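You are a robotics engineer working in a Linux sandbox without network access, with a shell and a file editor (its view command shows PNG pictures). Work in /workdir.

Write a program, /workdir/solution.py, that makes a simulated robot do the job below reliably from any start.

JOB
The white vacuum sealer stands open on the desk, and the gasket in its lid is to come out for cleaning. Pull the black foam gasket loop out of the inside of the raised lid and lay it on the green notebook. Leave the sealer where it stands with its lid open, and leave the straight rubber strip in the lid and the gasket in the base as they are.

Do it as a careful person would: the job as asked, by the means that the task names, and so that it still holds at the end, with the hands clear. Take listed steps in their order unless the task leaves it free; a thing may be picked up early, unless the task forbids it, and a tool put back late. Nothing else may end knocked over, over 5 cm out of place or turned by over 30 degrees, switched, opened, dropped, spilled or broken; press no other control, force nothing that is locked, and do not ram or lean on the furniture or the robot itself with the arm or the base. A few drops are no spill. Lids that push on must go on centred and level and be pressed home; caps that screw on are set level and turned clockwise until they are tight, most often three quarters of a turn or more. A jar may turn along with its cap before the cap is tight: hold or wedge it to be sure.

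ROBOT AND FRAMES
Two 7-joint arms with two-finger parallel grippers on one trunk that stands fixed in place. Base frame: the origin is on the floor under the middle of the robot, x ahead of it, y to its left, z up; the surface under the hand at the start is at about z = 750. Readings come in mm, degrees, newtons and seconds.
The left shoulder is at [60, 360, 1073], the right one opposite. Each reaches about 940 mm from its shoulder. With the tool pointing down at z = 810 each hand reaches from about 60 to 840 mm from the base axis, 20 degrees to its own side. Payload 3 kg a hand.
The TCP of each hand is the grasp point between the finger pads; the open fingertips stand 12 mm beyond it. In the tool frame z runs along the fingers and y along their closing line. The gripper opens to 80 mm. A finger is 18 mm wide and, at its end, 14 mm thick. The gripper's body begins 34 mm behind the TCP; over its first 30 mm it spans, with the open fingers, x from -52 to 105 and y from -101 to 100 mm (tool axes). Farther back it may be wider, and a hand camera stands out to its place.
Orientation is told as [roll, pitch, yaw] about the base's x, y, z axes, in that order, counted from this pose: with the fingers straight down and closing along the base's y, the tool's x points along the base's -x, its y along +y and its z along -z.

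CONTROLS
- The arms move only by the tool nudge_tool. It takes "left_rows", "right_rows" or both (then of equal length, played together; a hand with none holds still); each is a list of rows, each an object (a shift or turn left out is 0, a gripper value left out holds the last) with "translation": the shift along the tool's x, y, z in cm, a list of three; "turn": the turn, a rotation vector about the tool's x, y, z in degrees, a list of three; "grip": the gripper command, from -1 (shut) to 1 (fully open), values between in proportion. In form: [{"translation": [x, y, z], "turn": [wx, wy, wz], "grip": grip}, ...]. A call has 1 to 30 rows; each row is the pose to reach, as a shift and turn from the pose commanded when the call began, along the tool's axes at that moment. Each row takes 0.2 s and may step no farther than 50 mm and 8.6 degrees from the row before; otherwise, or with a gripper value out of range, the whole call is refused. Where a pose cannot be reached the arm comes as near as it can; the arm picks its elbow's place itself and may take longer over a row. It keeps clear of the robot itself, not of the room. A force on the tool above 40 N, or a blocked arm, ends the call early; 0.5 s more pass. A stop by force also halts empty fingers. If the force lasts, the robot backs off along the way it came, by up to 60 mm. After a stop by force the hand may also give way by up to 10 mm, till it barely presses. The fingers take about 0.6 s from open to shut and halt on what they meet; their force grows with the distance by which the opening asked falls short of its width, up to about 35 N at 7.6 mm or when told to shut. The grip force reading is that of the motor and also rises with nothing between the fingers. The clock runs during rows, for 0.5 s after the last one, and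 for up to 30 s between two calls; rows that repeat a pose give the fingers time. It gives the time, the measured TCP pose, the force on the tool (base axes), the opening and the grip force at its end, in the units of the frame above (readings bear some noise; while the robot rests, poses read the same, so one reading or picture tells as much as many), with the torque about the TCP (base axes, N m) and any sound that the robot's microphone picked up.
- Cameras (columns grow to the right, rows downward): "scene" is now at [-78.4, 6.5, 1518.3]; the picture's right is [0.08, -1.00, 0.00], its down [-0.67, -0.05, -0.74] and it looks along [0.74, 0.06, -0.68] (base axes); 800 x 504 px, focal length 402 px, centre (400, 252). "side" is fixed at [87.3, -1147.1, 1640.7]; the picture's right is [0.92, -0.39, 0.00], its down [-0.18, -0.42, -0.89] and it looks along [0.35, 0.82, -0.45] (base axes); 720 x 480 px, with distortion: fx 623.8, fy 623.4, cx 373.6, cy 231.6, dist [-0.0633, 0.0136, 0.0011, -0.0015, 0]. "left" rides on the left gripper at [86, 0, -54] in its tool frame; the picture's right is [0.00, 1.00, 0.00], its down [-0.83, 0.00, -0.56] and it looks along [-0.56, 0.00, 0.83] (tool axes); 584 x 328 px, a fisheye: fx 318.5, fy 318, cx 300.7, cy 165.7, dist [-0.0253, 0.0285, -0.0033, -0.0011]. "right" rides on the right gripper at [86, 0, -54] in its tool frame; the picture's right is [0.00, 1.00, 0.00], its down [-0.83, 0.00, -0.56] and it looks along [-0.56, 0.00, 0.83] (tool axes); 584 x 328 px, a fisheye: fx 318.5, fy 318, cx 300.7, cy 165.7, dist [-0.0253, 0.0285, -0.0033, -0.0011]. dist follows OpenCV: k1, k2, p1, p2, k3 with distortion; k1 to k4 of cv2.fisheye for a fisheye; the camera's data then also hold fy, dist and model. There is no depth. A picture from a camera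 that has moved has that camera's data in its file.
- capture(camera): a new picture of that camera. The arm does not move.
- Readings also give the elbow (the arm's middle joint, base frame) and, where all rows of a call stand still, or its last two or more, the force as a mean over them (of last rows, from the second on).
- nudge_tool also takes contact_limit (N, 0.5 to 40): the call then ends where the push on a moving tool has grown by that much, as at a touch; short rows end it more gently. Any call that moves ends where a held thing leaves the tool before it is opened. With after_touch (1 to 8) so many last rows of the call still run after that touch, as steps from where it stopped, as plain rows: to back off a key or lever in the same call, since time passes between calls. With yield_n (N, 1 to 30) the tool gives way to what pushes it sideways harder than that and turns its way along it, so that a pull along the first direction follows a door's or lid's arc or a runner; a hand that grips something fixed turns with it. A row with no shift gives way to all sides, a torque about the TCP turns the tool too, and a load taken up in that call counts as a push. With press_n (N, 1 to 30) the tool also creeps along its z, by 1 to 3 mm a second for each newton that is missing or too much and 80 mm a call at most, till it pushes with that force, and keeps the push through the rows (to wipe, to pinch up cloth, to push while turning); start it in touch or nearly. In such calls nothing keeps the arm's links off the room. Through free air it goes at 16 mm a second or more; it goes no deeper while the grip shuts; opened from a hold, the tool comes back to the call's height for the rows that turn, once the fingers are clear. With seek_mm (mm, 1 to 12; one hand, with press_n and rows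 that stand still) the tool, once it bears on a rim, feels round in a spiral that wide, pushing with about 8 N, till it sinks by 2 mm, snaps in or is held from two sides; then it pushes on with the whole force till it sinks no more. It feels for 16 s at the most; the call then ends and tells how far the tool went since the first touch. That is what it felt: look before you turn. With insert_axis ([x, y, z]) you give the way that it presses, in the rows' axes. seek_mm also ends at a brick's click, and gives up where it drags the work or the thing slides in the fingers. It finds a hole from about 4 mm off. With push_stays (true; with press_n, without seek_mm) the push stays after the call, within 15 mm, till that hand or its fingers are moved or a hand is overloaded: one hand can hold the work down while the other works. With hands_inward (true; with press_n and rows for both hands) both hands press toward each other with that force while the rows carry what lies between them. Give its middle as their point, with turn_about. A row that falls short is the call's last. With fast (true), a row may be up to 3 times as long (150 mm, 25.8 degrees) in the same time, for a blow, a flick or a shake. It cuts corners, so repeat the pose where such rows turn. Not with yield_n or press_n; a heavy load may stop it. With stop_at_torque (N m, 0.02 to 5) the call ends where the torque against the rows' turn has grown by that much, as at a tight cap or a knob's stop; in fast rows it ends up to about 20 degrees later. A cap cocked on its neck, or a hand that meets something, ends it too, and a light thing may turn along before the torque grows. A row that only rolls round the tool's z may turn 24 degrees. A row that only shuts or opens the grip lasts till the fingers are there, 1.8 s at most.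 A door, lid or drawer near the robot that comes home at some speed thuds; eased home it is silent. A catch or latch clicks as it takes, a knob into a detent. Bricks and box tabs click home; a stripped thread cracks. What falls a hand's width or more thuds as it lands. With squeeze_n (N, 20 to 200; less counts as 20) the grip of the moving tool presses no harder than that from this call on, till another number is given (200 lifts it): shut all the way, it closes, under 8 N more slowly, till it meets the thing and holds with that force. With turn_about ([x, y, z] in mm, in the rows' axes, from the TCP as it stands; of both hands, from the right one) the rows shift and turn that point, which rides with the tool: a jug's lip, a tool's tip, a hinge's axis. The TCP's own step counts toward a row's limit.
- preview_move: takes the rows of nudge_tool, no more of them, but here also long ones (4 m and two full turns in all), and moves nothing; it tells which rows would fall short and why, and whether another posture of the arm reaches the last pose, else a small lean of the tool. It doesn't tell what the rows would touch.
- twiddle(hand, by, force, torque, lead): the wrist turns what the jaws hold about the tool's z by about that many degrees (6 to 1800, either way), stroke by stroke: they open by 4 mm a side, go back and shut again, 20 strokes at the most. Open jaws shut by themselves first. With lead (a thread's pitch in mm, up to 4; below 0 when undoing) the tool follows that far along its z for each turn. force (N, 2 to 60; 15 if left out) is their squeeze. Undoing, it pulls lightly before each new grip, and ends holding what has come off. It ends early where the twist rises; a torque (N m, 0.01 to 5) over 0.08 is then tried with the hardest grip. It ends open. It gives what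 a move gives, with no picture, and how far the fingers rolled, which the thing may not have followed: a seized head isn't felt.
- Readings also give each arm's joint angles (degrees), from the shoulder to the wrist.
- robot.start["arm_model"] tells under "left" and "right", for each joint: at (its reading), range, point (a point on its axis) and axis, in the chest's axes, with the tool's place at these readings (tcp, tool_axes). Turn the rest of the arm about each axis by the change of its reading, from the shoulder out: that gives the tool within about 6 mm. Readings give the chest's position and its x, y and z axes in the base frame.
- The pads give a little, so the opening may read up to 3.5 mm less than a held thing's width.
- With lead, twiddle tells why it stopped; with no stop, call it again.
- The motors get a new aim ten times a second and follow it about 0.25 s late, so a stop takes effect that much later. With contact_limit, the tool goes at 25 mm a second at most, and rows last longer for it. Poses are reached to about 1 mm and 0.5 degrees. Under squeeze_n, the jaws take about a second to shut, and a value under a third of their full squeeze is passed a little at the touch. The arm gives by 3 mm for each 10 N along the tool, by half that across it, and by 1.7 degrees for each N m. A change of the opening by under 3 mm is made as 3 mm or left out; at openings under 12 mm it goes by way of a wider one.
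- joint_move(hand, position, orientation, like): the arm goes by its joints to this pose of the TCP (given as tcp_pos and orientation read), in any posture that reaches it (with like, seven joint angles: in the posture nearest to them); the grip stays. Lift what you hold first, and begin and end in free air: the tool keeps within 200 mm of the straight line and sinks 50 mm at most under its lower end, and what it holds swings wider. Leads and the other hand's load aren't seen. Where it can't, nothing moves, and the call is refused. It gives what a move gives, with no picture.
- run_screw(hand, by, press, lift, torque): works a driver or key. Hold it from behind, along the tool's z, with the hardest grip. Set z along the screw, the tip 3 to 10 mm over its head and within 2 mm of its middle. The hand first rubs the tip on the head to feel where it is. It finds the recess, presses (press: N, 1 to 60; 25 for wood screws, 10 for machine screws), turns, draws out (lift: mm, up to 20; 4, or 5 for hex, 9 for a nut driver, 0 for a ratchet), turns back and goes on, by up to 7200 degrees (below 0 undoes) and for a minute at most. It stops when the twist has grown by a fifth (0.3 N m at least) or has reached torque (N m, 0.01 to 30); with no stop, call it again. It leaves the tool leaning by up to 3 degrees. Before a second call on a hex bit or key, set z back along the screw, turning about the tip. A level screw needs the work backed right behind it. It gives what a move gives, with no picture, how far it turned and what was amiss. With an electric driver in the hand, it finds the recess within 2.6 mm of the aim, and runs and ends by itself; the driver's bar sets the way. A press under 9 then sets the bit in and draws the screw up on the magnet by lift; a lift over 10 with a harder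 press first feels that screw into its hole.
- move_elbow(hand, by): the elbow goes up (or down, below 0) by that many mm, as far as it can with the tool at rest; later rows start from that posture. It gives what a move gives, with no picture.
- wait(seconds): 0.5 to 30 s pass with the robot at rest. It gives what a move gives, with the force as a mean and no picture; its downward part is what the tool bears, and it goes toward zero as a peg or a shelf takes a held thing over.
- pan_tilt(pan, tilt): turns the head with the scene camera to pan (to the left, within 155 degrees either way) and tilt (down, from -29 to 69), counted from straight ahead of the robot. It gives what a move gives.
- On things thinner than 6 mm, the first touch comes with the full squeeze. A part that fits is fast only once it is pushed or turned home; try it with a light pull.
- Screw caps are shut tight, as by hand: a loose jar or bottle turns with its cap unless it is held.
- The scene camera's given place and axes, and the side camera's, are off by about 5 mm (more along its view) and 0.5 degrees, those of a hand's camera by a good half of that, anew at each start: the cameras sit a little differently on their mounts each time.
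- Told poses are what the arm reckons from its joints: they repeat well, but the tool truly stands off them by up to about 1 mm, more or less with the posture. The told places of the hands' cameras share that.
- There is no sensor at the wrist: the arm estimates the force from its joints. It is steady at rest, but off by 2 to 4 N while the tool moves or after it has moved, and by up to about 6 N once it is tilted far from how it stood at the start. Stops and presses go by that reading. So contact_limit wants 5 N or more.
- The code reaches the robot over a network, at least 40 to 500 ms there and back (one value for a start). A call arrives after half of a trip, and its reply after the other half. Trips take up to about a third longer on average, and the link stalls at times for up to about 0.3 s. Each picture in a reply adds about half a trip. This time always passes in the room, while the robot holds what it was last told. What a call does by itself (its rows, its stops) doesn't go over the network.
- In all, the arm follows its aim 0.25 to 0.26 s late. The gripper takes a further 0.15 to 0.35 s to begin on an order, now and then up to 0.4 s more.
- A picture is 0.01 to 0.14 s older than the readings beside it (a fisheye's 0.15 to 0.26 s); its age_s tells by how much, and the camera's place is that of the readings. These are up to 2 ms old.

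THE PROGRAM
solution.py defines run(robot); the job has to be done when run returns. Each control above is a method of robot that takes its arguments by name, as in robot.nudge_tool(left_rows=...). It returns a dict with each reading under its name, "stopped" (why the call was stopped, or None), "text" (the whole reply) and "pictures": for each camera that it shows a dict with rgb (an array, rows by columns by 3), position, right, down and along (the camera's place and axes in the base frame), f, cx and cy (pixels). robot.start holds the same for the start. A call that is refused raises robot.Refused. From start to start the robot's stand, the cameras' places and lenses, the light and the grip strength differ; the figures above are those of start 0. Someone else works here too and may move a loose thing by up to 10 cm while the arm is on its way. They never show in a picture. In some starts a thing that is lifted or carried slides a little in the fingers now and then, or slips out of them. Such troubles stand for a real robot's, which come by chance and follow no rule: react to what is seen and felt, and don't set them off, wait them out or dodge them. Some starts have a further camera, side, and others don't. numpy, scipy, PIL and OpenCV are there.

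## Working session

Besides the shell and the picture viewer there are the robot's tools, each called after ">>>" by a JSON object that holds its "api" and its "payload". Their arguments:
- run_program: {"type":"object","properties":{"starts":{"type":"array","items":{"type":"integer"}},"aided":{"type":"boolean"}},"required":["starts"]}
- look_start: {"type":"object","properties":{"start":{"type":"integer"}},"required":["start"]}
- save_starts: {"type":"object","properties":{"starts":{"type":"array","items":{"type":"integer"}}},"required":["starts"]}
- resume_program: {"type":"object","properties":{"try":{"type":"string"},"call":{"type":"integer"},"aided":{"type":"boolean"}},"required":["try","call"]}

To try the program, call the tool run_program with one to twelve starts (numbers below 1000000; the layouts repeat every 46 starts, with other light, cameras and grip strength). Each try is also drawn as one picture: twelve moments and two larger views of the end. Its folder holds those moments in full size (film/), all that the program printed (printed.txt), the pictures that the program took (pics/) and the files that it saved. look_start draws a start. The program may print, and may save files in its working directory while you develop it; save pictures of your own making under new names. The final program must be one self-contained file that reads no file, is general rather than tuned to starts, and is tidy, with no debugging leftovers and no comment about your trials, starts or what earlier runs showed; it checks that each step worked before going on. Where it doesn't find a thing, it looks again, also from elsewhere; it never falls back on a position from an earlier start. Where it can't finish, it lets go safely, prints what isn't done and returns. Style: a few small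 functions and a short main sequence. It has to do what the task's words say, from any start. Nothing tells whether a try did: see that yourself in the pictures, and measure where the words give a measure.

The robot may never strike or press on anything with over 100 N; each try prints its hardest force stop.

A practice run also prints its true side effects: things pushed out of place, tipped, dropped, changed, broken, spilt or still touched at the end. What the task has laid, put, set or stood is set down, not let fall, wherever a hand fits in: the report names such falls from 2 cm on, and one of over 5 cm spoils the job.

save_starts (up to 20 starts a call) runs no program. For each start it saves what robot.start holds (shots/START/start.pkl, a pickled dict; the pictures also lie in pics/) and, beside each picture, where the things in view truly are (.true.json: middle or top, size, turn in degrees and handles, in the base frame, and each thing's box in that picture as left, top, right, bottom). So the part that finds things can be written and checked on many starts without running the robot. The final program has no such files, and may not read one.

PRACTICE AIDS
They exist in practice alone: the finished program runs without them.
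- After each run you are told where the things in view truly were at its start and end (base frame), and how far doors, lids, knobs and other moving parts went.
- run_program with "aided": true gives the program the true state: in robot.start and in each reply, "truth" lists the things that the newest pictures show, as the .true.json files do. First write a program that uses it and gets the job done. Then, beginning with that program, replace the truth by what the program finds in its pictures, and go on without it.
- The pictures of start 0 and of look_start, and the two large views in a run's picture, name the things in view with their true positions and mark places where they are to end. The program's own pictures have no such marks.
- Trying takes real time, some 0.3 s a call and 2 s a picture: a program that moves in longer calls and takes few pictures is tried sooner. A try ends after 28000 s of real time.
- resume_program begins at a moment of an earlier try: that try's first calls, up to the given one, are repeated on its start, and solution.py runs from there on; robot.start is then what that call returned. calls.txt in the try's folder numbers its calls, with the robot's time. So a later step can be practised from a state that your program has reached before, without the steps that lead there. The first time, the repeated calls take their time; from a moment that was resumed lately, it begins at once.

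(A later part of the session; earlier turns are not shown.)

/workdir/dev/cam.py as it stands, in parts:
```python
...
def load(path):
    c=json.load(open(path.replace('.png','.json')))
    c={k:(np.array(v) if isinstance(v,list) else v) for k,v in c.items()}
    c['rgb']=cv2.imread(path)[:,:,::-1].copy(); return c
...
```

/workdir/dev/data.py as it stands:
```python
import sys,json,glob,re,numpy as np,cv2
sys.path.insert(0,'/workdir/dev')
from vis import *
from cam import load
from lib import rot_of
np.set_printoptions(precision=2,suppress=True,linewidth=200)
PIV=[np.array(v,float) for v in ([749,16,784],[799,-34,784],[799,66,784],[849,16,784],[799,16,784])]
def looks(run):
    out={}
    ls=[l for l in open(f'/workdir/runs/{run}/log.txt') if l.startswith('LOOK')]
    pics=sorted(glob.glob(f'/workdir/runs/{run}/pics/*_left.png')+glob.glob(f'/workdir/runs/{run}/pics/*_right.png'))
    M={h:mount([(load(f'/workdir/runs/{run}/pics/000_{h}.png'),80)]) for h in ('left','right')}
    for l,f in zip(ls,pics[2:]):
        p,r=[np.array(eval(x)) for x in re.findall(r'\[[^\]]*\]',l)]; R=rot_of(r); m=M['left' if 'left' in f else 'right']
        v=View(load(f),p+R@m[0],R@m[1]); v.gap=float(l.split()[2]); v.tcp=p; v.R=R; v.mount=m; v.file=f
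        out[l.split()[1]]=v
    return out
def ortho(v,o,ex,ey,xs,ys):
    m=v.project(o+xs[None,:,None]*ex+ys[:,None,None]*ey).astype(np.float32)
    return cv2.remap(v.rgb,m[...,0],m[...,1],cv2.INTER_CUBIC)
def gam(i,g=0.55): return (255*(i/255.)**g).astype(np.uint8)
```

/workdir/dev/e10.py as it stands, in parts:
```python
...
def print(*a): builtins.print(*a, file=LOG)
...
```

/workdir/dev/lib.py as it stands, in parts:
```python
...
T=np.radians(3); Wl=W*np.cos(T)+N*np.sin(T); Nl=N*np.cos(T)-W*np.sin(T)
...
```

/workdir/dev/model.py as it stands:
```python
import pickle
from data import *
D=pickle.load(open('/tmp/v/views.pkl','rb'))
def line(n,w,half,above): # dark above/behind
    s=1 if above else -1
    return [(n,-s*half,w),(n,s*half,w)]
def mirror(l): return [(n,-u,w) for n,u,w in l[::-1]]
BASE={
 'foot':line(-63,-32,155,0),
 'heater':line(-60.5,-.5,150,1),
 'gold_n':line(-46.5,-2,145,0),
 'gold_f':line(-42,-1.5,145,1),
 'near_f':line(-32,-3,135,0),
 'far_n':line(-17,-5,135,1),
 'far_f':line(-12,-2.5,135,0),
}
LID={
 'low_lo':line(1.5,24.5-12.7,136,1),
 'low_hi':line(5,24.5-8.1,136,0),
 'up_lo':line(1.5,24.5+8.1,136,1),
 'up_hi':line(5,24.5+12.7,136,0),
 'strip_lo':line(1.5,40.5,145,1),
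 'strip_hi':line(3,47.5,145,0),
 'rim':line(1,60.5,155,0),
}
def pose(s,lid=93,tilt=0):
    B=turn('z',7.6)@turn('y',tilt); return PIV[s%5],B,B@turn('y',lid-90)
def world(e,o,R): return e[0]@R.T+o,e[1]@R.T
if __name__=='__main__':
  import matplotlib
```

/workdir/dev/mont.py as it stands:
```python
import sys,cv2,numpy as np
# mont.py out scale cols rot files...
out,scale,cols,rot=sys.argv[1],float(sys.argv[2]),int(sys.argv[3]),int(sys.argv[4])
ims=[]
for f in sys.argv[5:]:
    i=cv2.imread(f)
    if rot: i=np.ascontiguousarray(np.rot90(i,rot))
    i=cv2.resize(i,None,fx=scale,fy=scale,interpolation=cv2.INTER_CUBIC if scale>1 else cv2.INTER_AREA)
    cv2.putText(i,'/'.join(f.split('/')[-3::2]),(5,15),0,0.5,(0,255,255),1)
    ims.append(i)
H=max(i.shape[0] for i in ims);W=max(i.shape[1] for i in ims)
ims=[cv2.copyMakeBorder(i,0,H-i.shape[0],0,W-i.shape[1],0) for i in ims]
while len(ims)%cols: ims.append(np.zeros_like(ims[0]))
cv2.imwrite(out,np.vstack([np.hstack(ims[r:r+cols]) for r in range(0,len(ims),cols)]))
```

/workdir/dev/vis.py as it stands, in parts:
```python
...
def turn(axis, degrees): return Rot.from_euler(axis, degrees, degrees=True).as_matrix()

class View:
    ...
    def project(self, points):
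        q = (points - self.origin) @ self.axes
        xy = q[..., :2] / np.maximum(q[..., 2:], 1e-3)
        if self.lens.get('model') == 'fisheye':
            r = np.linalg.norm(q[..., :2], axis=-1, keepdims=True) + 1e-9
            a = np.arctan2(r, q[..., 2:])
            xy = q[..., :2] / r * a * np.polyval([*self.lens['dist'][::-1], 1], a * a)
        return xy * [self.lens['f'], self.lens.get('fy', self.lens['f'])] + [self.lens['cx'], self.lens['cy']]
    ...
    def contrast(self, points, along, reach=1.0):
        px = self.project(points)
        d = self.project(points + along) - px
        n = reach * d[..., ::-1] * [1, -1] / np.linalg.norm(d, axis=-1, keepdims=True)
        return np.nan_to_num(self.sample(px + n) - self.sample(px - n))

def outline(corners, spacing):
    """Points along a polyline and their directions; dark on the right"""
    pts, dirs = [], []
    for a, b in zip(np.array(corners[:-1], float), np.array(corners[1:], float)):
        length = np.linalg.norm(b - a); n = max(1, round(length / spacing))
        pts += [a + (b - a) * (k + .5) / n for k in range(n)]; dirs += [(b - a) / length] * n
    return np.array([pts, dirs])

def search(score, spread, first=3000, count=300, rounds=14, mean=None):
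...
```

View /tmp/v/m.png

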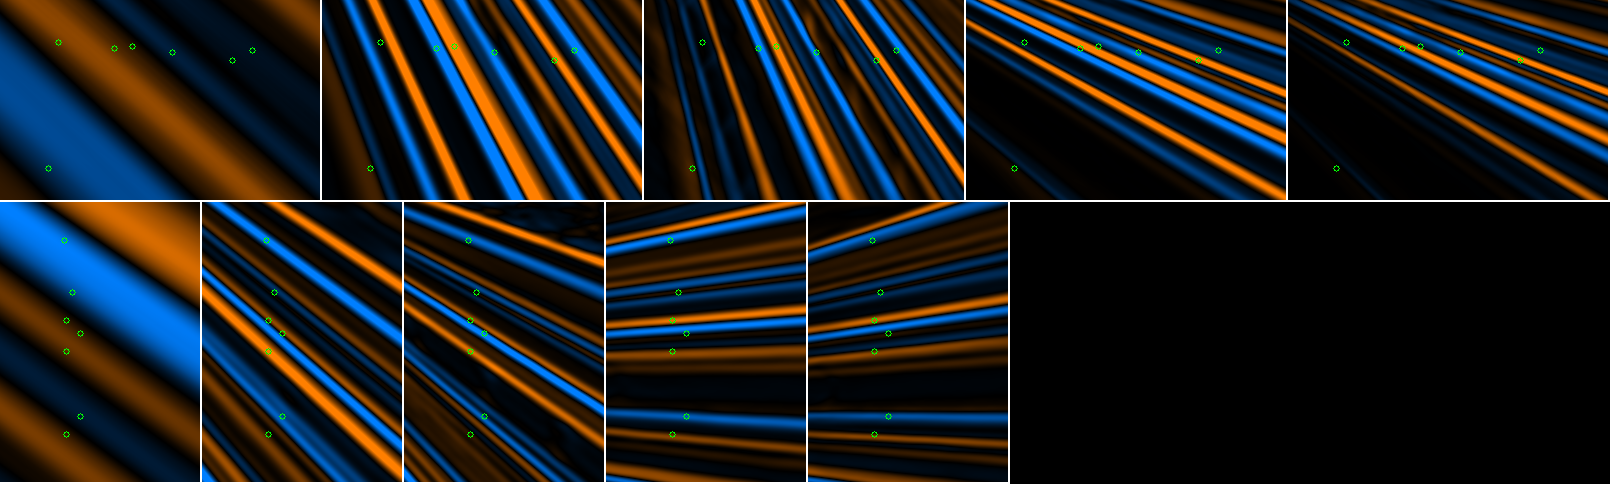

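```bash
cd /workdir/dev && cat > t2.py <<'E'
from model import *
rows=[]
k=5
for tag in ('L1','R1','R2'):
    ims=[]
    for part in 'bl':
        acc=0
        for s in D:
            v=D[s][tag]
            o,B,F=pose(s) if tag[0]!='R' else pose(s,99,1)
            us=np.arange(-90,-195,-1/k)
            if part=='b': im=ortho(v,o+B@[0,0,-2],B[:,1],B[:,0],us,np.arange(10,-75,-1/k))
            else: im=ortho(v,o+F@[2,0,0],F[:,1],F[:,2],us,np.arange(75,-10,-1/k))
            acc=acc+im/10
        im=gam(acc)
        for u in range(-100,-195,-10):
            cv2.line(im,((-90-u)*k,0),((-90-u)*k,8),(255,255,0)); cv2.putText(im,str(-u),((-90-u)*k-12,20),0,.35,(255,255,0))
        for y in (range(0,-75,-10) if part=='b' else range(70,-10,-10)):
            yy=((10 if part=='b' else 75)-y)*k; cv2.line(im,(0,yy),(8,yy),(255,255,0)); cv2.putText(im,str(y),(10,yy+4),0,.35,(255,255,0))
        ims.append(im)
    rows.append(np.hstack(ims))
cv2.imwrite('/tmp/v/m.png',np.vstack(rows)[:,:,::-1])
E
python t2.py
```

```text
(no output)
```

View /tmp/v/m.png

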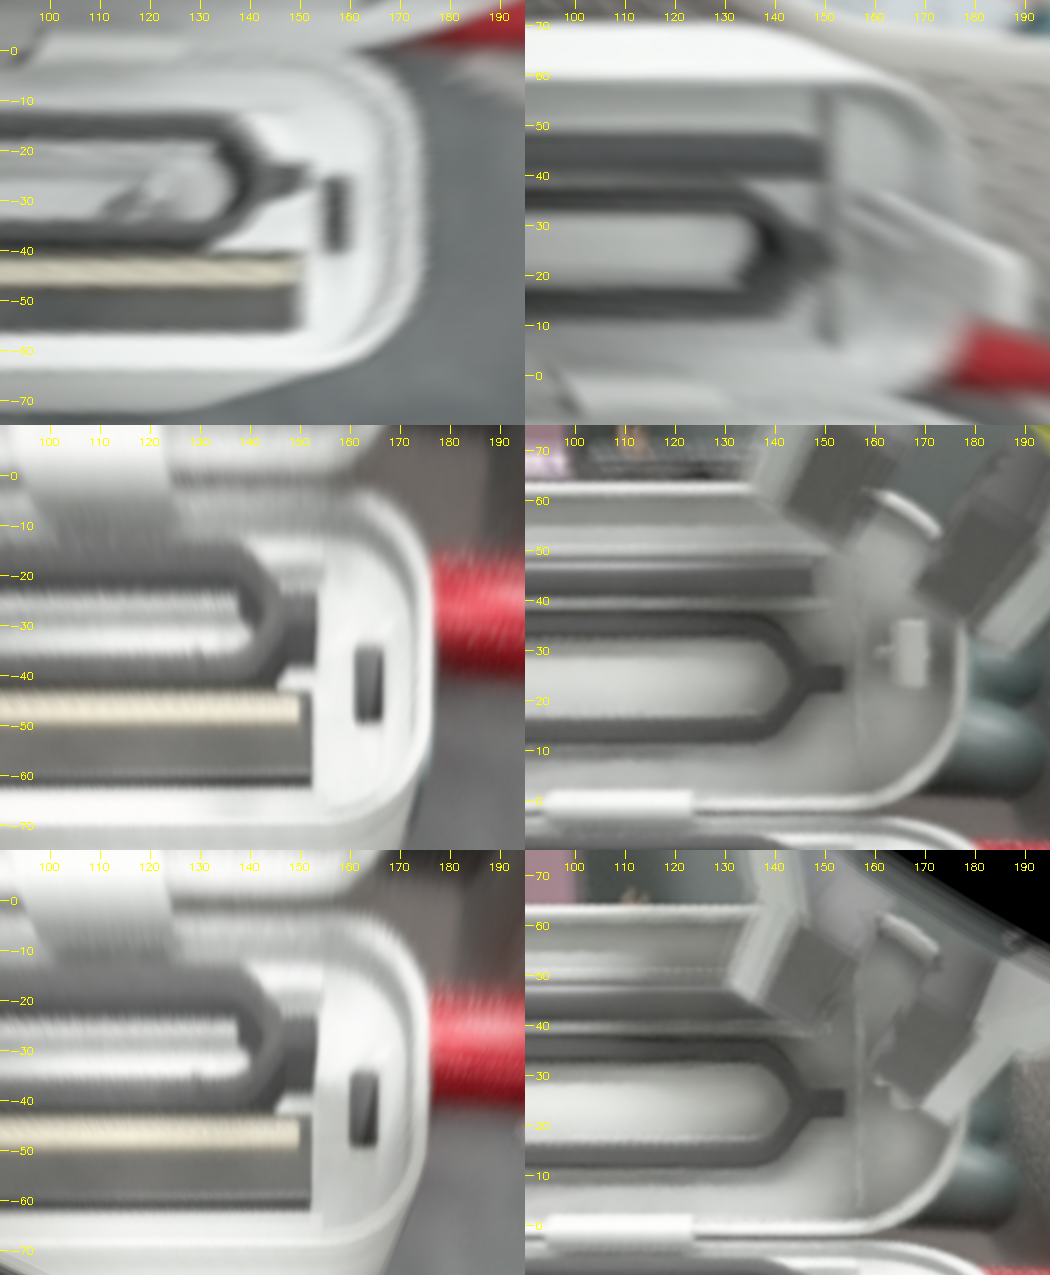

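```bash
cd /workdir/dev && cat > fit.py <<'E'
import pickle,time
from data import *
D=pickle.load(open('/tmp/v/views.pkl','rb'))
def lines(rows,spacing=10): return [outline([(n,-h,w),(n,h,w)],spacing) for n,w,h in rows]
def both(l,spacing): return [outline(l,spacing),outline([(n,-u,w) for n,u,w in l[::-1]],spacing)]
# (n, w, half length; positive: dark above)
BL=[(-63,-32,-150),(-60.5,-.5,150),(-46.5,-2,-145),(-42,-1.5,145),(-32,-3,-135),(-17,-5,135),(-12,-2.5,-135)]
LL=[(1.5,11.8,130),(5,16.4,-130),(1.5,32.6,130),(5,37.2,-130),(1.5,40.5,145),(3,47.5,-145),(1,60.5,-150)]
BE=[[(-44,-152,-1.5),(-58,-152,-1.5)],[(-50,-176.5,0),(-18,-176.5,0)]]
VO=[(2,-130,37.2),(2,-138,37.2),(2,-141.5,35.8),(2,-148,27.2),(2,-154,27.2),(2,-154,21.8),(2,-148,21.8),(2,-141.5,13.2),(2,-138,11.8),(2,-130,11.8)]
VI=[(2,-130,16.4),(2,-136,16.4),(2,-139.5,18.2),(2,-143.2,23.5),(2,-143.2,25.5),(2,-139.5,30.8),(2,-136,32.6),(2,-130,32.6)]
def build(BL=BL,LL=LL,BE=BE,VO=VO,VI=VI):
    return np.concatenate(lines(BL)+sum([both(l,2.5) for l in BE],[]),axis=1),np.concatenate(lines(LL)+both(VO,2)+both(VI,2),axis=1)
BASE,LID=build()
class Pose:
    def __init__(s,o,B,lid): s.o,s.B,s.lid=o,B,lid; s.F=B@turn('y',lid-90)
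def place(pose,x,base,lid):
    R=pose.B@Rot.from_rotvec(x[:,3:6],degrees=True).as_matrix(); o=(pose.o+x[:,:3]@pose.B.T)[:,None]
    F=R@Rot.from_rotvec(np.outer(pose.lid-90+x[:,6],[0,1,0]),degrees=True).as_matrix()
    e=np.concatenate([base[:,None]@R.transpose(0,2,1),lid[:,None]@F.transpose(0,2,1)],axis=2)
    return e[0]+o,e[1]
def fit(views,pose,spread,model=None,first=3000,prior=0.001,**kw):
    spread=np.array(spread,float)+1e-3; model=model or (BASE,LID)
    def score(x):
        e=place(pose,x,*model)
        return np.mean([v.contrast(*e).mean(-1) for v in views],axis=0)-prior*np.square(x/spread).sum(-1)
    x,s=search(score,spread,first=first,**kw)
    return Pose(pose.o+pose.B@x[:3],pose.B@Rot.from_rotvec(x[3:6],degrees=True).as_matrix(),pose.lid+x[6]),s
def true(s,lid=93,tilt=0): return Pose(PIV[s%5],turn('z',7.6)@turn('y',tilt),lid)
def diff(p,t): return np.r_[t.B.T@(p.o-t.o),Rot.from_matrix(t.B.T@p.B).as_rotvec(degrees=True),p.lid-t.lid]
def draw(v,p,k=2,model=None):
    im=cv2.resize(gam(v.rgb,.7),None,fx=k,fy=k,interpolation=cv2.INTER_CUBIC)
    e=place(p,np.zeros((1,7)),*(model or (BASE,LID))); px=v.project(e[0][0]); c=v.contrast(*e)[0]
    for q,cc in zip(px,c):
        if abs(q).max()<2000: cv2.circle(im,tuple(int(t) for t in (q+.5)*k),1,(0,255,0) if cc>0 else (255,0,0),-1)
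    return im[:,:,::-1]
if __name__=='__main__':
    print(BASE.shape,LID.shape)
    for tags,spread in ((['S1'],[10,10,0,0,0,2,0]),(['L1'],[6,8,3,.3,.3,1,1]),(['L1','L2'],[3,3,3,.3,.3,.5,1]),(['R1'],[3,5,3,.3,1,.5,2]),(['R1','R2'],[2,3,2,.3,1,.5,2])):
        print(tags)
        for s in D:
            t=true(s) if tags[0][0]!='R' else true(s,99,1)
            t0=time.time(); p,sc=fit([D[s][k] for k in tags],t,spread)
            g=np.array([2,-142.8,19]); T=true(s,100)
            print(' ',s,diff(p,t),'%.3f %.1fs'%(sc,time.time()-t0), T.F.T@(p.o+p.F@g-T.o)-g if tags[0][0]=='R' else '')
            if s==0: cv2.imwrite(f'/tmp/v/f_{tags[-1]}.png',draw(D[s][tags[-1]],p))
E
python fit.py; python mont.py /tmp/v/m.png 0.8 2 0 /tmp/v/f_L1.png /tmp/v/f_L2.png /tmp/v/f_R1.png /tmp/v/f_R2.png
```

```text
(2, 237, 3) (2, 288, 3)
['S1']
  0 [-7.2  -2.11 -0.   -0.    0.    0.11 -0.  ] 0.446 0.6s 
  1 [ 3.53 -5.84 -0.   -0.    0.   -0.42 -0.  ] 0.426 0.6s 
  2 [ 2.23  9.11  0.   -0.    0.   -0.13 -0.  ] 0.344 0.6s 
  3 [-8.65 -2.83  0.   -0.    0.    0.71 -0.  ] 0.313 0.6s 
  4 [14.36 -1.64 -0.   -0.    0.    0.17  0.  ] 0.403 0.6s 
  5 [ 2.82 -3.83  0.   -0.    0.    0.28 -0.  ] 0.356 0.6s 
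  6 [-2.67  2.41 -0.   -0.    0.    0.21 -0.  ] 0.326 0.6s 
  7 [16.22 -4.15 -0.   -0.   -0.   -0.81 -0.  ] 0.338 0.6s 
  8 [ 3.42  9.75 -0.   -0.    0.    1.    0.  ] 0.394 0.6s 
  9 [ 9.96 12.38  0.   -0.    0.    0.17 -0.  ] 0.330 0.6s 
['L1']
  0 [ 5.13 -3.12 -4.57  0.13  0.16 -0.21  2.19] 0.256 0.8s 
  1 [ 3.56 -4.08 -4.97  0.2   0.01  0.16  2.37] 0.252 0.8s 
  2 [ 4.29 -5.62 -5.93  0.03  0.2  -0.24  2.11] 0.263 0.8s 
  3 [ 3.83 -2.24 -5.25  0.02  0.05 -0.08  2.4 ] 0.276 0.8s 
  4 [ 2.28  0.5  -2.16  0.01 -0.08 -0.19  0.83] 0.222 0.8s 
  5 [ 4.33 -4.81 -5.28  0.09  0.16 -0.36  2.38] 0.277 0.8s 
  6 [ 1.37  3.55 -2.43  0.08 -0.19 -0.62  1.15] 0.244 0.8s 
  7 [ 4.66 -4.75 -6.27  0.06  0.18 -0.02  2.67] 0.260 0.8s 
  8 [ 4.23 -3.94 -4.75  0.06  0.09 -0.34  2.04] 0.256 0.8s 
  9 [ 4.25 -2.18 -5.54  0.2  -0.02 -0.14  2.22] 0.261 0.8s 
['L1', 'L2']
  0 [ 2.16  0.99 -0.99 -0.03 -0.34 -0.22  1.28] 0.226 1.7s 
  1 [ 0.81  2.19 -0.45  0.13 -0.43  0.04  0.58] 0.218 1.8s 
  2 [ 0.91  1.14 -1.04 -0.04 -0.43 -0.27  0.69] 0.231 1.8s 
  3 [ 0.8   1.77 -0.67  0.25 -0.32  0.02  0.52] 0.244 1.7s 
  4 [ 1.44  1.06 -0.84  0.14 -0.24 -0.09  0.9 ] 0.197 1.7s 
  5 [ 0.4   1.34  0.36  0.26 -0.32 -0.01 -0.02] 0.240 1.7s 
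  6 [ 1.07  4.26 -1.52  0.14 -0.4  -0.4   0.83] 0.215 1.7s 
  7 [ 0.72  2.15 -0.52  0.17 -0.26  0.03  0.36] 0.229 1.7s 
  8 [ 0.76  1.65 -0.12  0.18 -0.24 -0.16  0.53] 0.232 1.6s 
  9 [ 1.45  2.75 -1.59  0.24 -0.35  0.02  0.68] 0.236 1.7s 
['R1']
  0 [ 1.7  -0.91 -1.13  0.07 -2.78 -0.04 -2.96] 0.216 0.9s [-0.11 -0.94 -0.92]
  1 [ 1.95 -1.21 -0.13 -0.14 -2.77 -0.4  -1.05] 0.199 0.9s [-0.37 -1.19  0.44]
  2 [ 4.5  -0.22 -0.33 -0.15 -3.35 -0.71 -0.41] 0.208 0.9s [ 1.43 -0.22  0.5 ]
  3 [ 3.12 -0.32 -0.46 -0.21 -2.94 -0.74 -2.85] 0.234 0.9s [-0.69 -0.29  0.33]
  4 [ 3.19 -0.29 -0.96 -0.3  -2.91 -0.52 -3.16] 0.244 0.9s [-0.14 -0.21  0.17]
  5 [ 1.1   0.34 -0.57 -0.12 -2.88  0.28 -3.53] 0.214 0.9s [-0.32  0.39  0.13]
  6 [ 2.09  0.33 -0.3  -0.12 -3.49  0.2  -2.91] 0.221 0.9s [0.41 0.38 0.51]
  7 [ 2.74 -1.19 -0.22 -0.04 -3.34 -0.02 -2.36] 0.207 0.9s [ 0.77 -1.18  0.41]
  8 [ 0.29 -0.07  0.35 -0.09 -2.7   0.09 -2.21] 0.219 1.0s [-1.21 -0.03  0.77]
  9 [ 2.2  -0.01 -0.13  0.07 -3.17  0.25 -3.43] 0.229 0.9s [ 0.65 -0.02  0.25]
['R1', 'R2']
  0 [ 1.87 -0.67 -1.09  0.09 -2.93  0.09 -2.89] 0.186 1.6s [ 0.34 -0.7  -0.86]
  1 [ 1.43 -0.74 -0.06 -0.07 -2.6  -0.12 -1.45] 0.173 1.6s [-0.25 -0.72  0.39]
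  2 [ 3.27  0.42  0.02  0.14 -3.25  0.2  -3.4 ] 0.169 1.6s [1.57 0.39 0.37]
  3 [ 2.85  0.07 -0.28 -0.04 -2.91 -0.42 -4.62] 0.196 1.6s [-0.71  0.07  0.17]
  4 [ 3.    0.31 -0.9  -0.23 -2.41 -0.5  -4.02] 0.197 1.7s [-0.38  0.36  0.04]
  5 [ 1.5   0.63 -0.77 -0.15 -2.64 -0.05 -2.91] 0.183 1.7s [-0.43  0.68 -0.06]
  6 [ 2.44  0.55 -0.48 -0.12 -3.32  0.01 -3.57] 0.183 1.7s [0.15 0.6  0.32]
  7 [ 2.12 -0.84 -0.16  0.   -3.02  0.13 -3.25] 0.178 1.7s [ 0.35 -0.83  0.33]
  8 [ 0.97  0.13  0.15 -0.12 -2.76 -0.18 -2.76] 0.186 1.7s [-1.41  0.15  0.62]
  9 [ 1.37  0.64  0.16  0.04 -2.53 -0.02 -3.65] 0.192 1.7s [-0.75  0.63  0.37]
```

View /tmp/v/m.png

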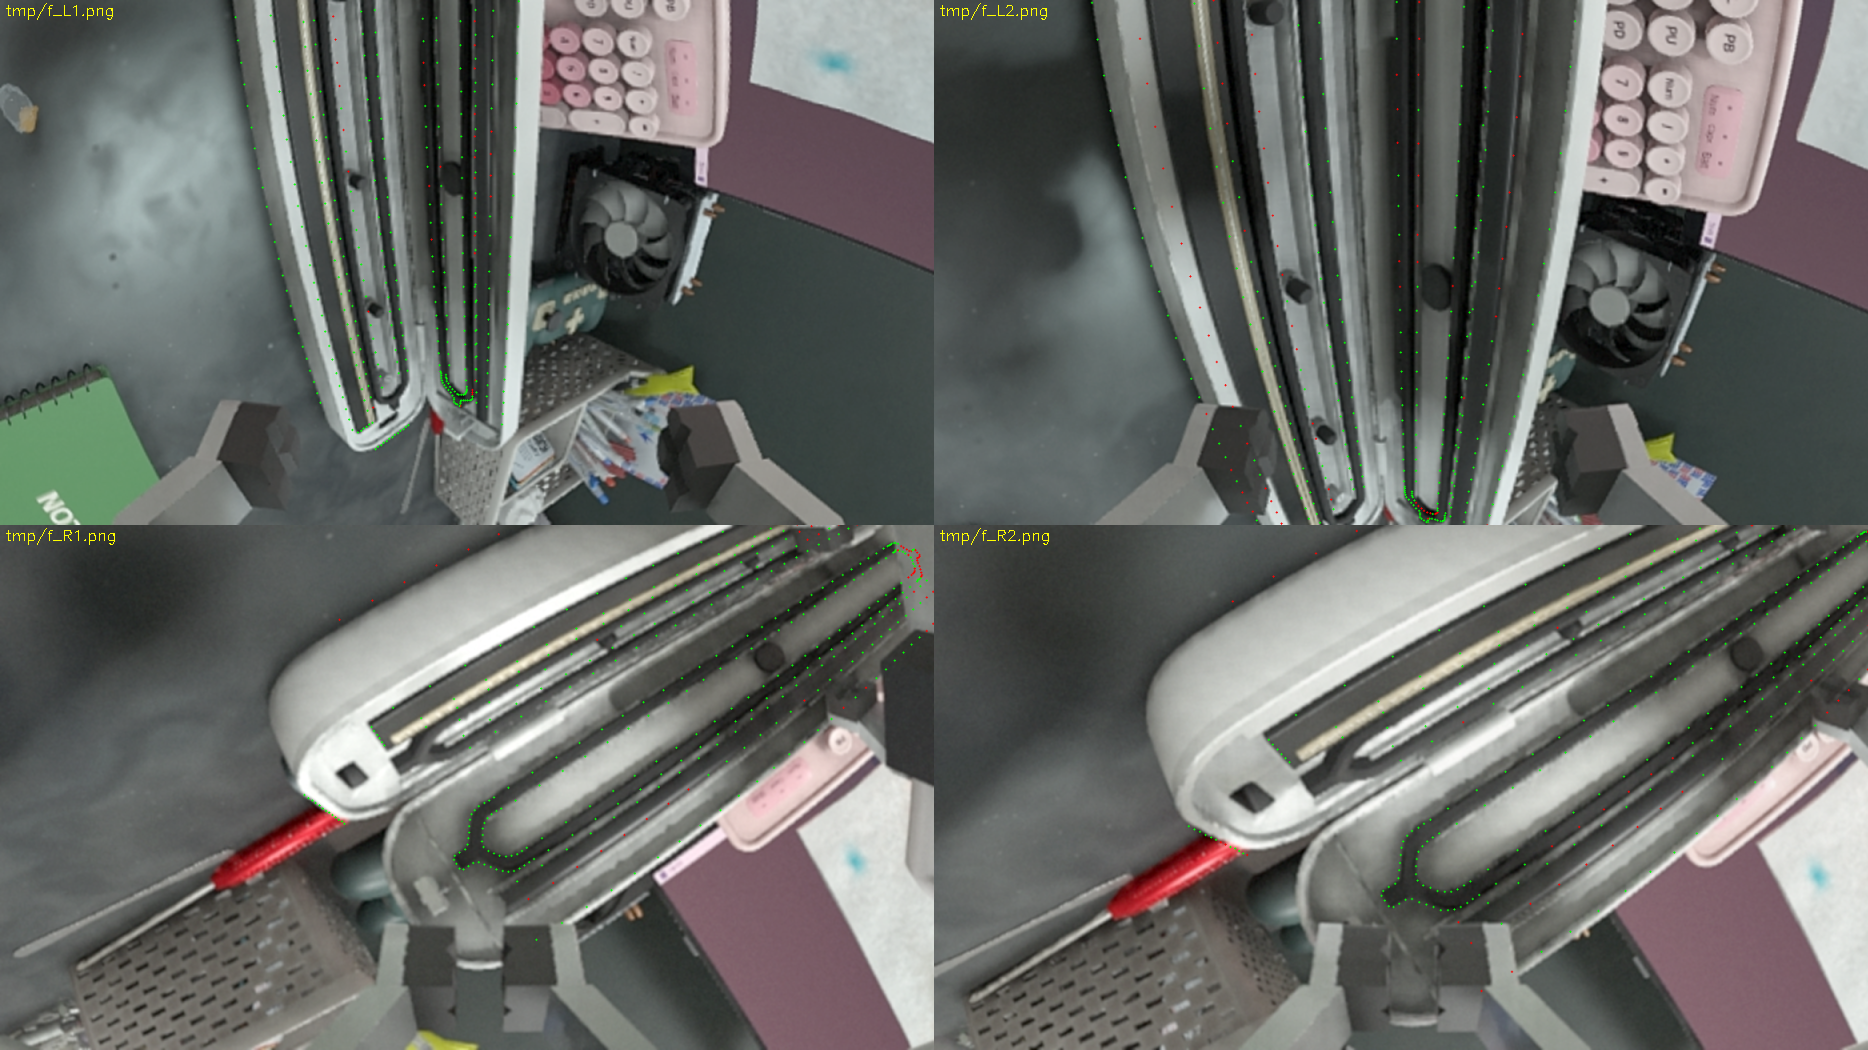

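```bash
cd /workdir/dev && cat > t3.py <<'E'
from fit import *
import fit as M
tags=('L1','L2','R1','R2')
P={s:{t:true(s) if t[0]=='L' else true(s,99,-1) for t in tags} for s in D}
BL=[list(r) for r in BL]+[[-56,-5,150],[-65,0,-150]]; LL=[list(r) for r in LL]+[[3,63,150],[20,63,150],[1,1,-150]]
def cmap(part,row,rng=3,st=.25):
    d=np.arange(-rng,rng+.01,st); out={}
    for t in tags:
        acc=0
        for s in D:
            p=P[s][t]; R=p.B if part=='b' else p.F; us=np.linspace(-130,-10,9) if t[0]=='R' else np.linspace(-90,60,9)
            Q=np.stack(np.meshgrid(row[0]+d,row[1]+d,us,indexing='ij'),-1)[...,[0,2,1]]
            acc=acc+D[s][t].contrast(Q@R.T+p.o,R[:,1]*np.sign(row[2])).mean(-1)/10
        out[t]=acc
    return d,out
for it in range(3):
    for part,rows in (('b',BL),('l',LL)):
        for r in rows:
            d,c=cmap(part,r); tot=sum(c.values())-0.002*(d[:,None]**2+d[None]**2); i,j=np.unravel_index(tot.argmax(),tot.shape)
            r[0]+=d[i]; r[1]+=d[j]
            if it==2 or it==0: print(it,part,np.array(r),'  '.join('%s %.2f/%.2f'%(t,c[t][i,j],c[t].max()) for t in tags))
    m=build(BL[:7],LL[:7]); res=[]
    for s in D:
        p,sc=fit([D[s]['R1'],D[s]['R2']],true(s,99,-1),[1,1,.5,.2,.3,.3,.7],m,first=600,prior=0.002); P[s]['R1']=P[s]['R2']=p; res.append(diff(p,true(s,99,-1)))
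    print(np.mean(res,0),np.std(res,0))
pickle.dump(P,open('/tmp/v/P.pkl','wb'))
E
python t3.py
```

```text
0 b [ -61.25  -29.75 -150.  ] L1 0.17/0.17  L2 0.20/0.23  R1 0.10/0.10  R2 0.06/0.06
0 b [-57.5   -2.75 150.  ] L1 0.45/0.71  L2 -0.02/0.46  R1 0.51/0.53  R2 0.29/0.29
0 b [ -46.   -2. -145.] L1 0.76/0.76  L2 0.66/0.68  R1 0.64/0.65  R2 0.39/0.40
0 b [-42.25  -1.25 145.  ] L1 0.76/0.79  L2 0.71/0.71  R1 0.75/0.76  R2 0.55/0.57
0 b [ -33.25   -2.   -135.  ] L1 0.55/0.60  L2 0.59/0.62  R1 0.46/0.52  R2 0.40/0.47
0 b [-16.25  -4.5  135.  ] L1 0.55/0.56  L2 0.70/0.73  R1 0.63/0.67  R2 0.61/0.63
0 b [ -10.5   -3.  -135. ] L1 0.63/0.65  L2 0.59/0.61  R1 0.21/0.21  R2 0.18/0.19
0 b [-55.75  -4.   150.  ] L1 0.70/0.71  L2 0.41/0.43  R1 0.55/0.57  R2 0.29/0.29
0 b [ -63.   -3. -150.] L1 0.47/0.47  L2 0.18/0.21  R1 0.09/0.21  R2 0.00/0.09
0 l [ -0.5   11.55 130.  ] L1 0.24/0.24  L2 0.10/0.18  R1 0.26/0.26  R2 0.26/0.27
0 l [   4.    16.4 -130. ] L1 0.41/0.41  L2 0.38/0.40  R1 0.34/0.37  R2 0.31/0.31
0 l [  2.5  32.1 130. ] L1 0.59/0.60  L2 0.45/0.46  R1 0.28/0.28  R2 0.27/0.28
0 l [   2.25   38.2  -130.  ] L1 0.45/0.55  L2 0.54/0.60  R1 0.49/0.50  R2 0.46/0.47
0 l [  2.5  40.5 145. ] L1 0.25/0.29  L2 0.31/0.32  R1 0.43/0.44  R2 0.37/0.37
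0 l [   2.5   49.  -145. ] L1 0.22/0.23  L2 0.31/0.31  R1 0.28/0.29  R2 0.18/0.19
0 l [   0.75   61.   -150.  ] L1 0.55/0.56  L2 0.38/0.41  R1 0.47/0.50  R2 0.39/0.40
0 l [  6.   64.5 150. ] L1 -0.03/0.10  L2 0.42/0.55  R1 0.29/0.42  R2 0.36/0.36
0 l [ 17.5   60.75 150.  ] L1 0.52/0.54  L2 0.53/0.55  R1 0.04/0.45  R2 0.08/0.08
0 l [   0.5   -1.5 -150. ] L1 0.15/0.16  L2 0.30/0.31  R1 0.42/0.43  R2 0.41/0.41
[ 0.06  0.29 -0.08 -0.01 -0.06 -0.04 -0.06] [0.37 0.58 0.35 0.07 0.07 0.11 0.11]
[ 0.08  0.28 -0.1  -0.01 -0.02 -0.03 -0.08] [0.39 0.6  0.35 0.08 0.07 0.1  0.13]
2 b [ -61.25  -29.75 -150.  ] L1 0.17/0.17  L2 0.20/0.22  R1 0.10/0.11  R2 0.06/0.07
2 b [-55.75  -4.   150.  ] L1 0.70/0.71  L2 0.41/0.43  R1 0.64/0.65  R2 0.40/0.40
2 b [ -46.   -2. -145.] L1 0.76/0.76  L2 0.66/0.68  R1 0.73/0.73  R2 0.48/0.51
2 b [-42.25  -1.25 145.  ] L1 0.76/0.79  L2 0.71/0.71  R1 0.84/0.84  R2 0.68/0.69
2 b [ -33.5    -1.75 -135.  ] L1 0.57/0.61  L2 0.56/0.62  R1 0.49/0.54  R2 0.48/0.50
2 b [-16.25  -4.5  135.  ] L1 0.55/0.56  L2 0.70/0.73  R1 0.71/0.77  R2 0.76/0.80
2 b [ -10.5    -2.75 -135.  ] L1 0.62/0.65  L2 0.60/0.61  R1 0.22/0.23  R2 0.21/0.22
2 b [-55.75  -4.   150.  ] L1 0.70/0.71  L2 0.41/0.43  R1 0.64/0.65  R2 0.40/0.40
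2 b [ -62.25   -4.5  -150.  ] L1 0.47/0.48  L2 0.19/0.21  R1 0.24/0.25  R2 0.08/0.08
2 l [ -0.5   11.55 130.  ] L1 0.24/0.24  L2 0.10/0.16  R1 0.29/0.29  R2 0.31/0.31
2 l [   4.    16.4 -130. ] L1 0.41/0.41  L2 0.38/0.40  R1 0.39/0.39  R2 0.34/0.35
2 l [  2.5  32.1 130. ] L1 0.59/0.60  L2 0.45/0.46  R1 0.30/0.31  R2 0.30/0.31
2 l [   2.25   38.2  -130.  ] L1 0.45/0.54  L2 0.54/0.59  R1 0.58/0.58  R2 0.52/0.52
2 l [  2.5  40.5 145. ] L1 0.25/0.27  L2 0.31/0.32  R1 0.50/0.50  R2 0.41/0.41
2 l [   2.5   49.  -145. ] L1 0.22/0.23  L2 0.31/0.31  R1 0.33/0.34  R2 0.21/0.21
2 l [   0.75   61.   -150.  ] L1 0.55/0.55  L2 0.38/0.41  R1 0.55/0.56  R2 0.40/0.43
2 l [  8.75  64.75 150.  ] L1 0.25/0.53  L2 0.43/0.58  R1 0.40/0.49  R2 0.22/0.41
2 l [ 17.  61. 150.] L1 0.53/0.55  L2 0.53/0.55  R1 0.04/0.13  R2 0.08/0.12
2 l [   0.5   -1.5 -150. ] L1 0.15/0.16  L2 0.30/0.31  R1 0.48/0.49  R2 0.49/0.50
[ 0.08  0.26 -0.1  -0.01 -0.02 -0.02 -0.08] [0.43 0.59 0.35 0.08 0.06 0.09 0.12]
```

```bash
cd /workdir && P=runs/016_start0/pics; Q=runs/017_start4/pics; python dev/mont.py /tmp/v/m.png 1 3 0 $P/055_right.png $P/060_right.png $P/072_right.png $(ls $Q/*_right.png | sed -n '7p;8p;11p'); grep -A1 -E "LOOK R(5|6|7|8|9|10)" runs/017_start4/log.txt | cut -c1-250; sed -n '/LOOK R5/,$p' runs/016_start0/log.txt | grep -E "^(left|right)"
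```

```text
LOOK R5 2.0 [792.2, -129.6, 808.4] [37.2, -30.3, -19.5]
     T [('sealer l', [816.0, 18.0, 814.0], 100.0, None), ('upper fo', [788.0, 15.0, 803.0], -82.0, 80), ('rubber s', [809.0, 17.0, 828.0], -82.0, 81), ('vacuum s', [770.0, 12.0, 768.0], -82.0, 1)]
--
LOOK R6 1.5 [699.5, -141.8, 830.3] [37.2, -30.3, -19.5]
     T [('sealer l', [817.0, 18.0, 813.0], 100.0, None), ('upper fo', [706.0, 4.0, 825.0], -87.0, 89), ('notebook', [540.0, -120.0, 756.0], -90.0, 0), ('rubber s', [810.0, 17.0, 828.0], -82.0, 80), ('vacuum s', [770.0, 12.0, 768.0], -82.0, 0)]
--
LOOK R7 1.5 [410.5, -181.5, 809.5] [-0.2, 41.8, -95.3]
     T [('sealer l', [817.0, 18.0, 813.0], 100.0, None), ('upper fo', [537.0, -115.0, 781.0], -151.0, 10), ('notebook', [540.0, -120.0, 756.0], -90.0, 0), ('rubber s', [810.0, 17.0, 828.0], -82.0, 80), ('vacuum s', [770.0, 12.0, 768.0], -82.0, 0)]
--
LOOK R8 1.5 [410.2, -181.5, 780.7] [-0.1, 41.8, -95.2]
     T [('sealer l', [817.0, 18.0, 813.0], 100.0, None), ('upper fo', [538.0, -114.0, 771.0], -150.0, 6), ('notebook', [540.0, -120.0, 756.0], -90.0, 0), ('rubber s', [810.0, 17.0, 828.0], -82.0, 80), ('vacuum s', [770.0, 12.0, 768.0], -82.0, 0)]
--
LOOK R9 9.2 [410.3, -181.5, 780.7] [-0.1, 41.8, -95.2]
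     T [('sealer l', [817.0, 18.0, 813.0], 100.0, None), ('upper fo', [538.0, -115.0, 766.0], -150.0, 0), ('notebook', [540.0, -120.0, 756.0], -90.0, 0), ('rubber s', [810.0, 17.0, 828.0], -82.0, 80), ('vacuum s', [770.0, 12.0, 768.0], -82.0, 0)]
--
LOOK R10 9.2 [410.2, -181.3, 839.0] [-0.1, 41.8, -95.2]
     T [('sealer l', [817.0, 18.0, 813.0], 100.0, None), ('upper fo', [538.0, -115.0, 766.0], -150.0, 0), ('notebook', [540.0, -120.0, 756.0], -90.0, 0), ('rubber s', [810.0, 17.0, 828.0], -82.0, 80), ('vacuum s', [770.0, 12.0, 768.0], -82.0, 0)]
left 55.5 err [ 2.2  0.3 -9. ] F [ 2.4 -1.1  5.1] gap 59.3 0.1 q [ 24.  45.   5.  95. -96.  28.  30.] None
left 57.5 err [ -0.9   0.9 -11.5] F [-1.6  0.8 -0.1] gap 60.0 0.1 q [ 23.  19.   6. 120. -91.  27.  26.] None
right 60.1 err [-0.5  0.6 -0.3] F [ 1.4 -2.9  0. ] gap 1.9 35.1 q [ 48.  34. -26. 117. 132.  24. -86.] None
right 67.3 err [-0.4  1.1  0. ] F [-0.5 -1.7  2.4] gap 1.9 35.0 q [ 31.   7.  -9. 160. 103.  39.  18.] None
right 71.3 err [-0.3 -0.4 -0.3] F [-0.8 -2.1  2.7] gap 1.9 34.8 q [ 30.  14.  -9. 158. 108.  41.  12.] None
right 78.5 err [-0.1 -0.6 -0.1] F [-0.3 -0.9 -2.4] gap 9.9 0.1 q [ 31.  -0.  -9. 163.  97.  37.  26.] None
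right 83.0 err [ 0.5  0.  -0.1] F [-1.4 -1.8 -0.7] gap 80.2 0.1 q [ -2. -34. -25. 164.  30.  64.  57.] None
left 86.8 err [-0.8  0.  -7.4] F [ 0.2  0.4 -0.6] gap 60.0 0.1 q [  -8.  -30.  -15.  161. -114.   -6.    9.] None
```

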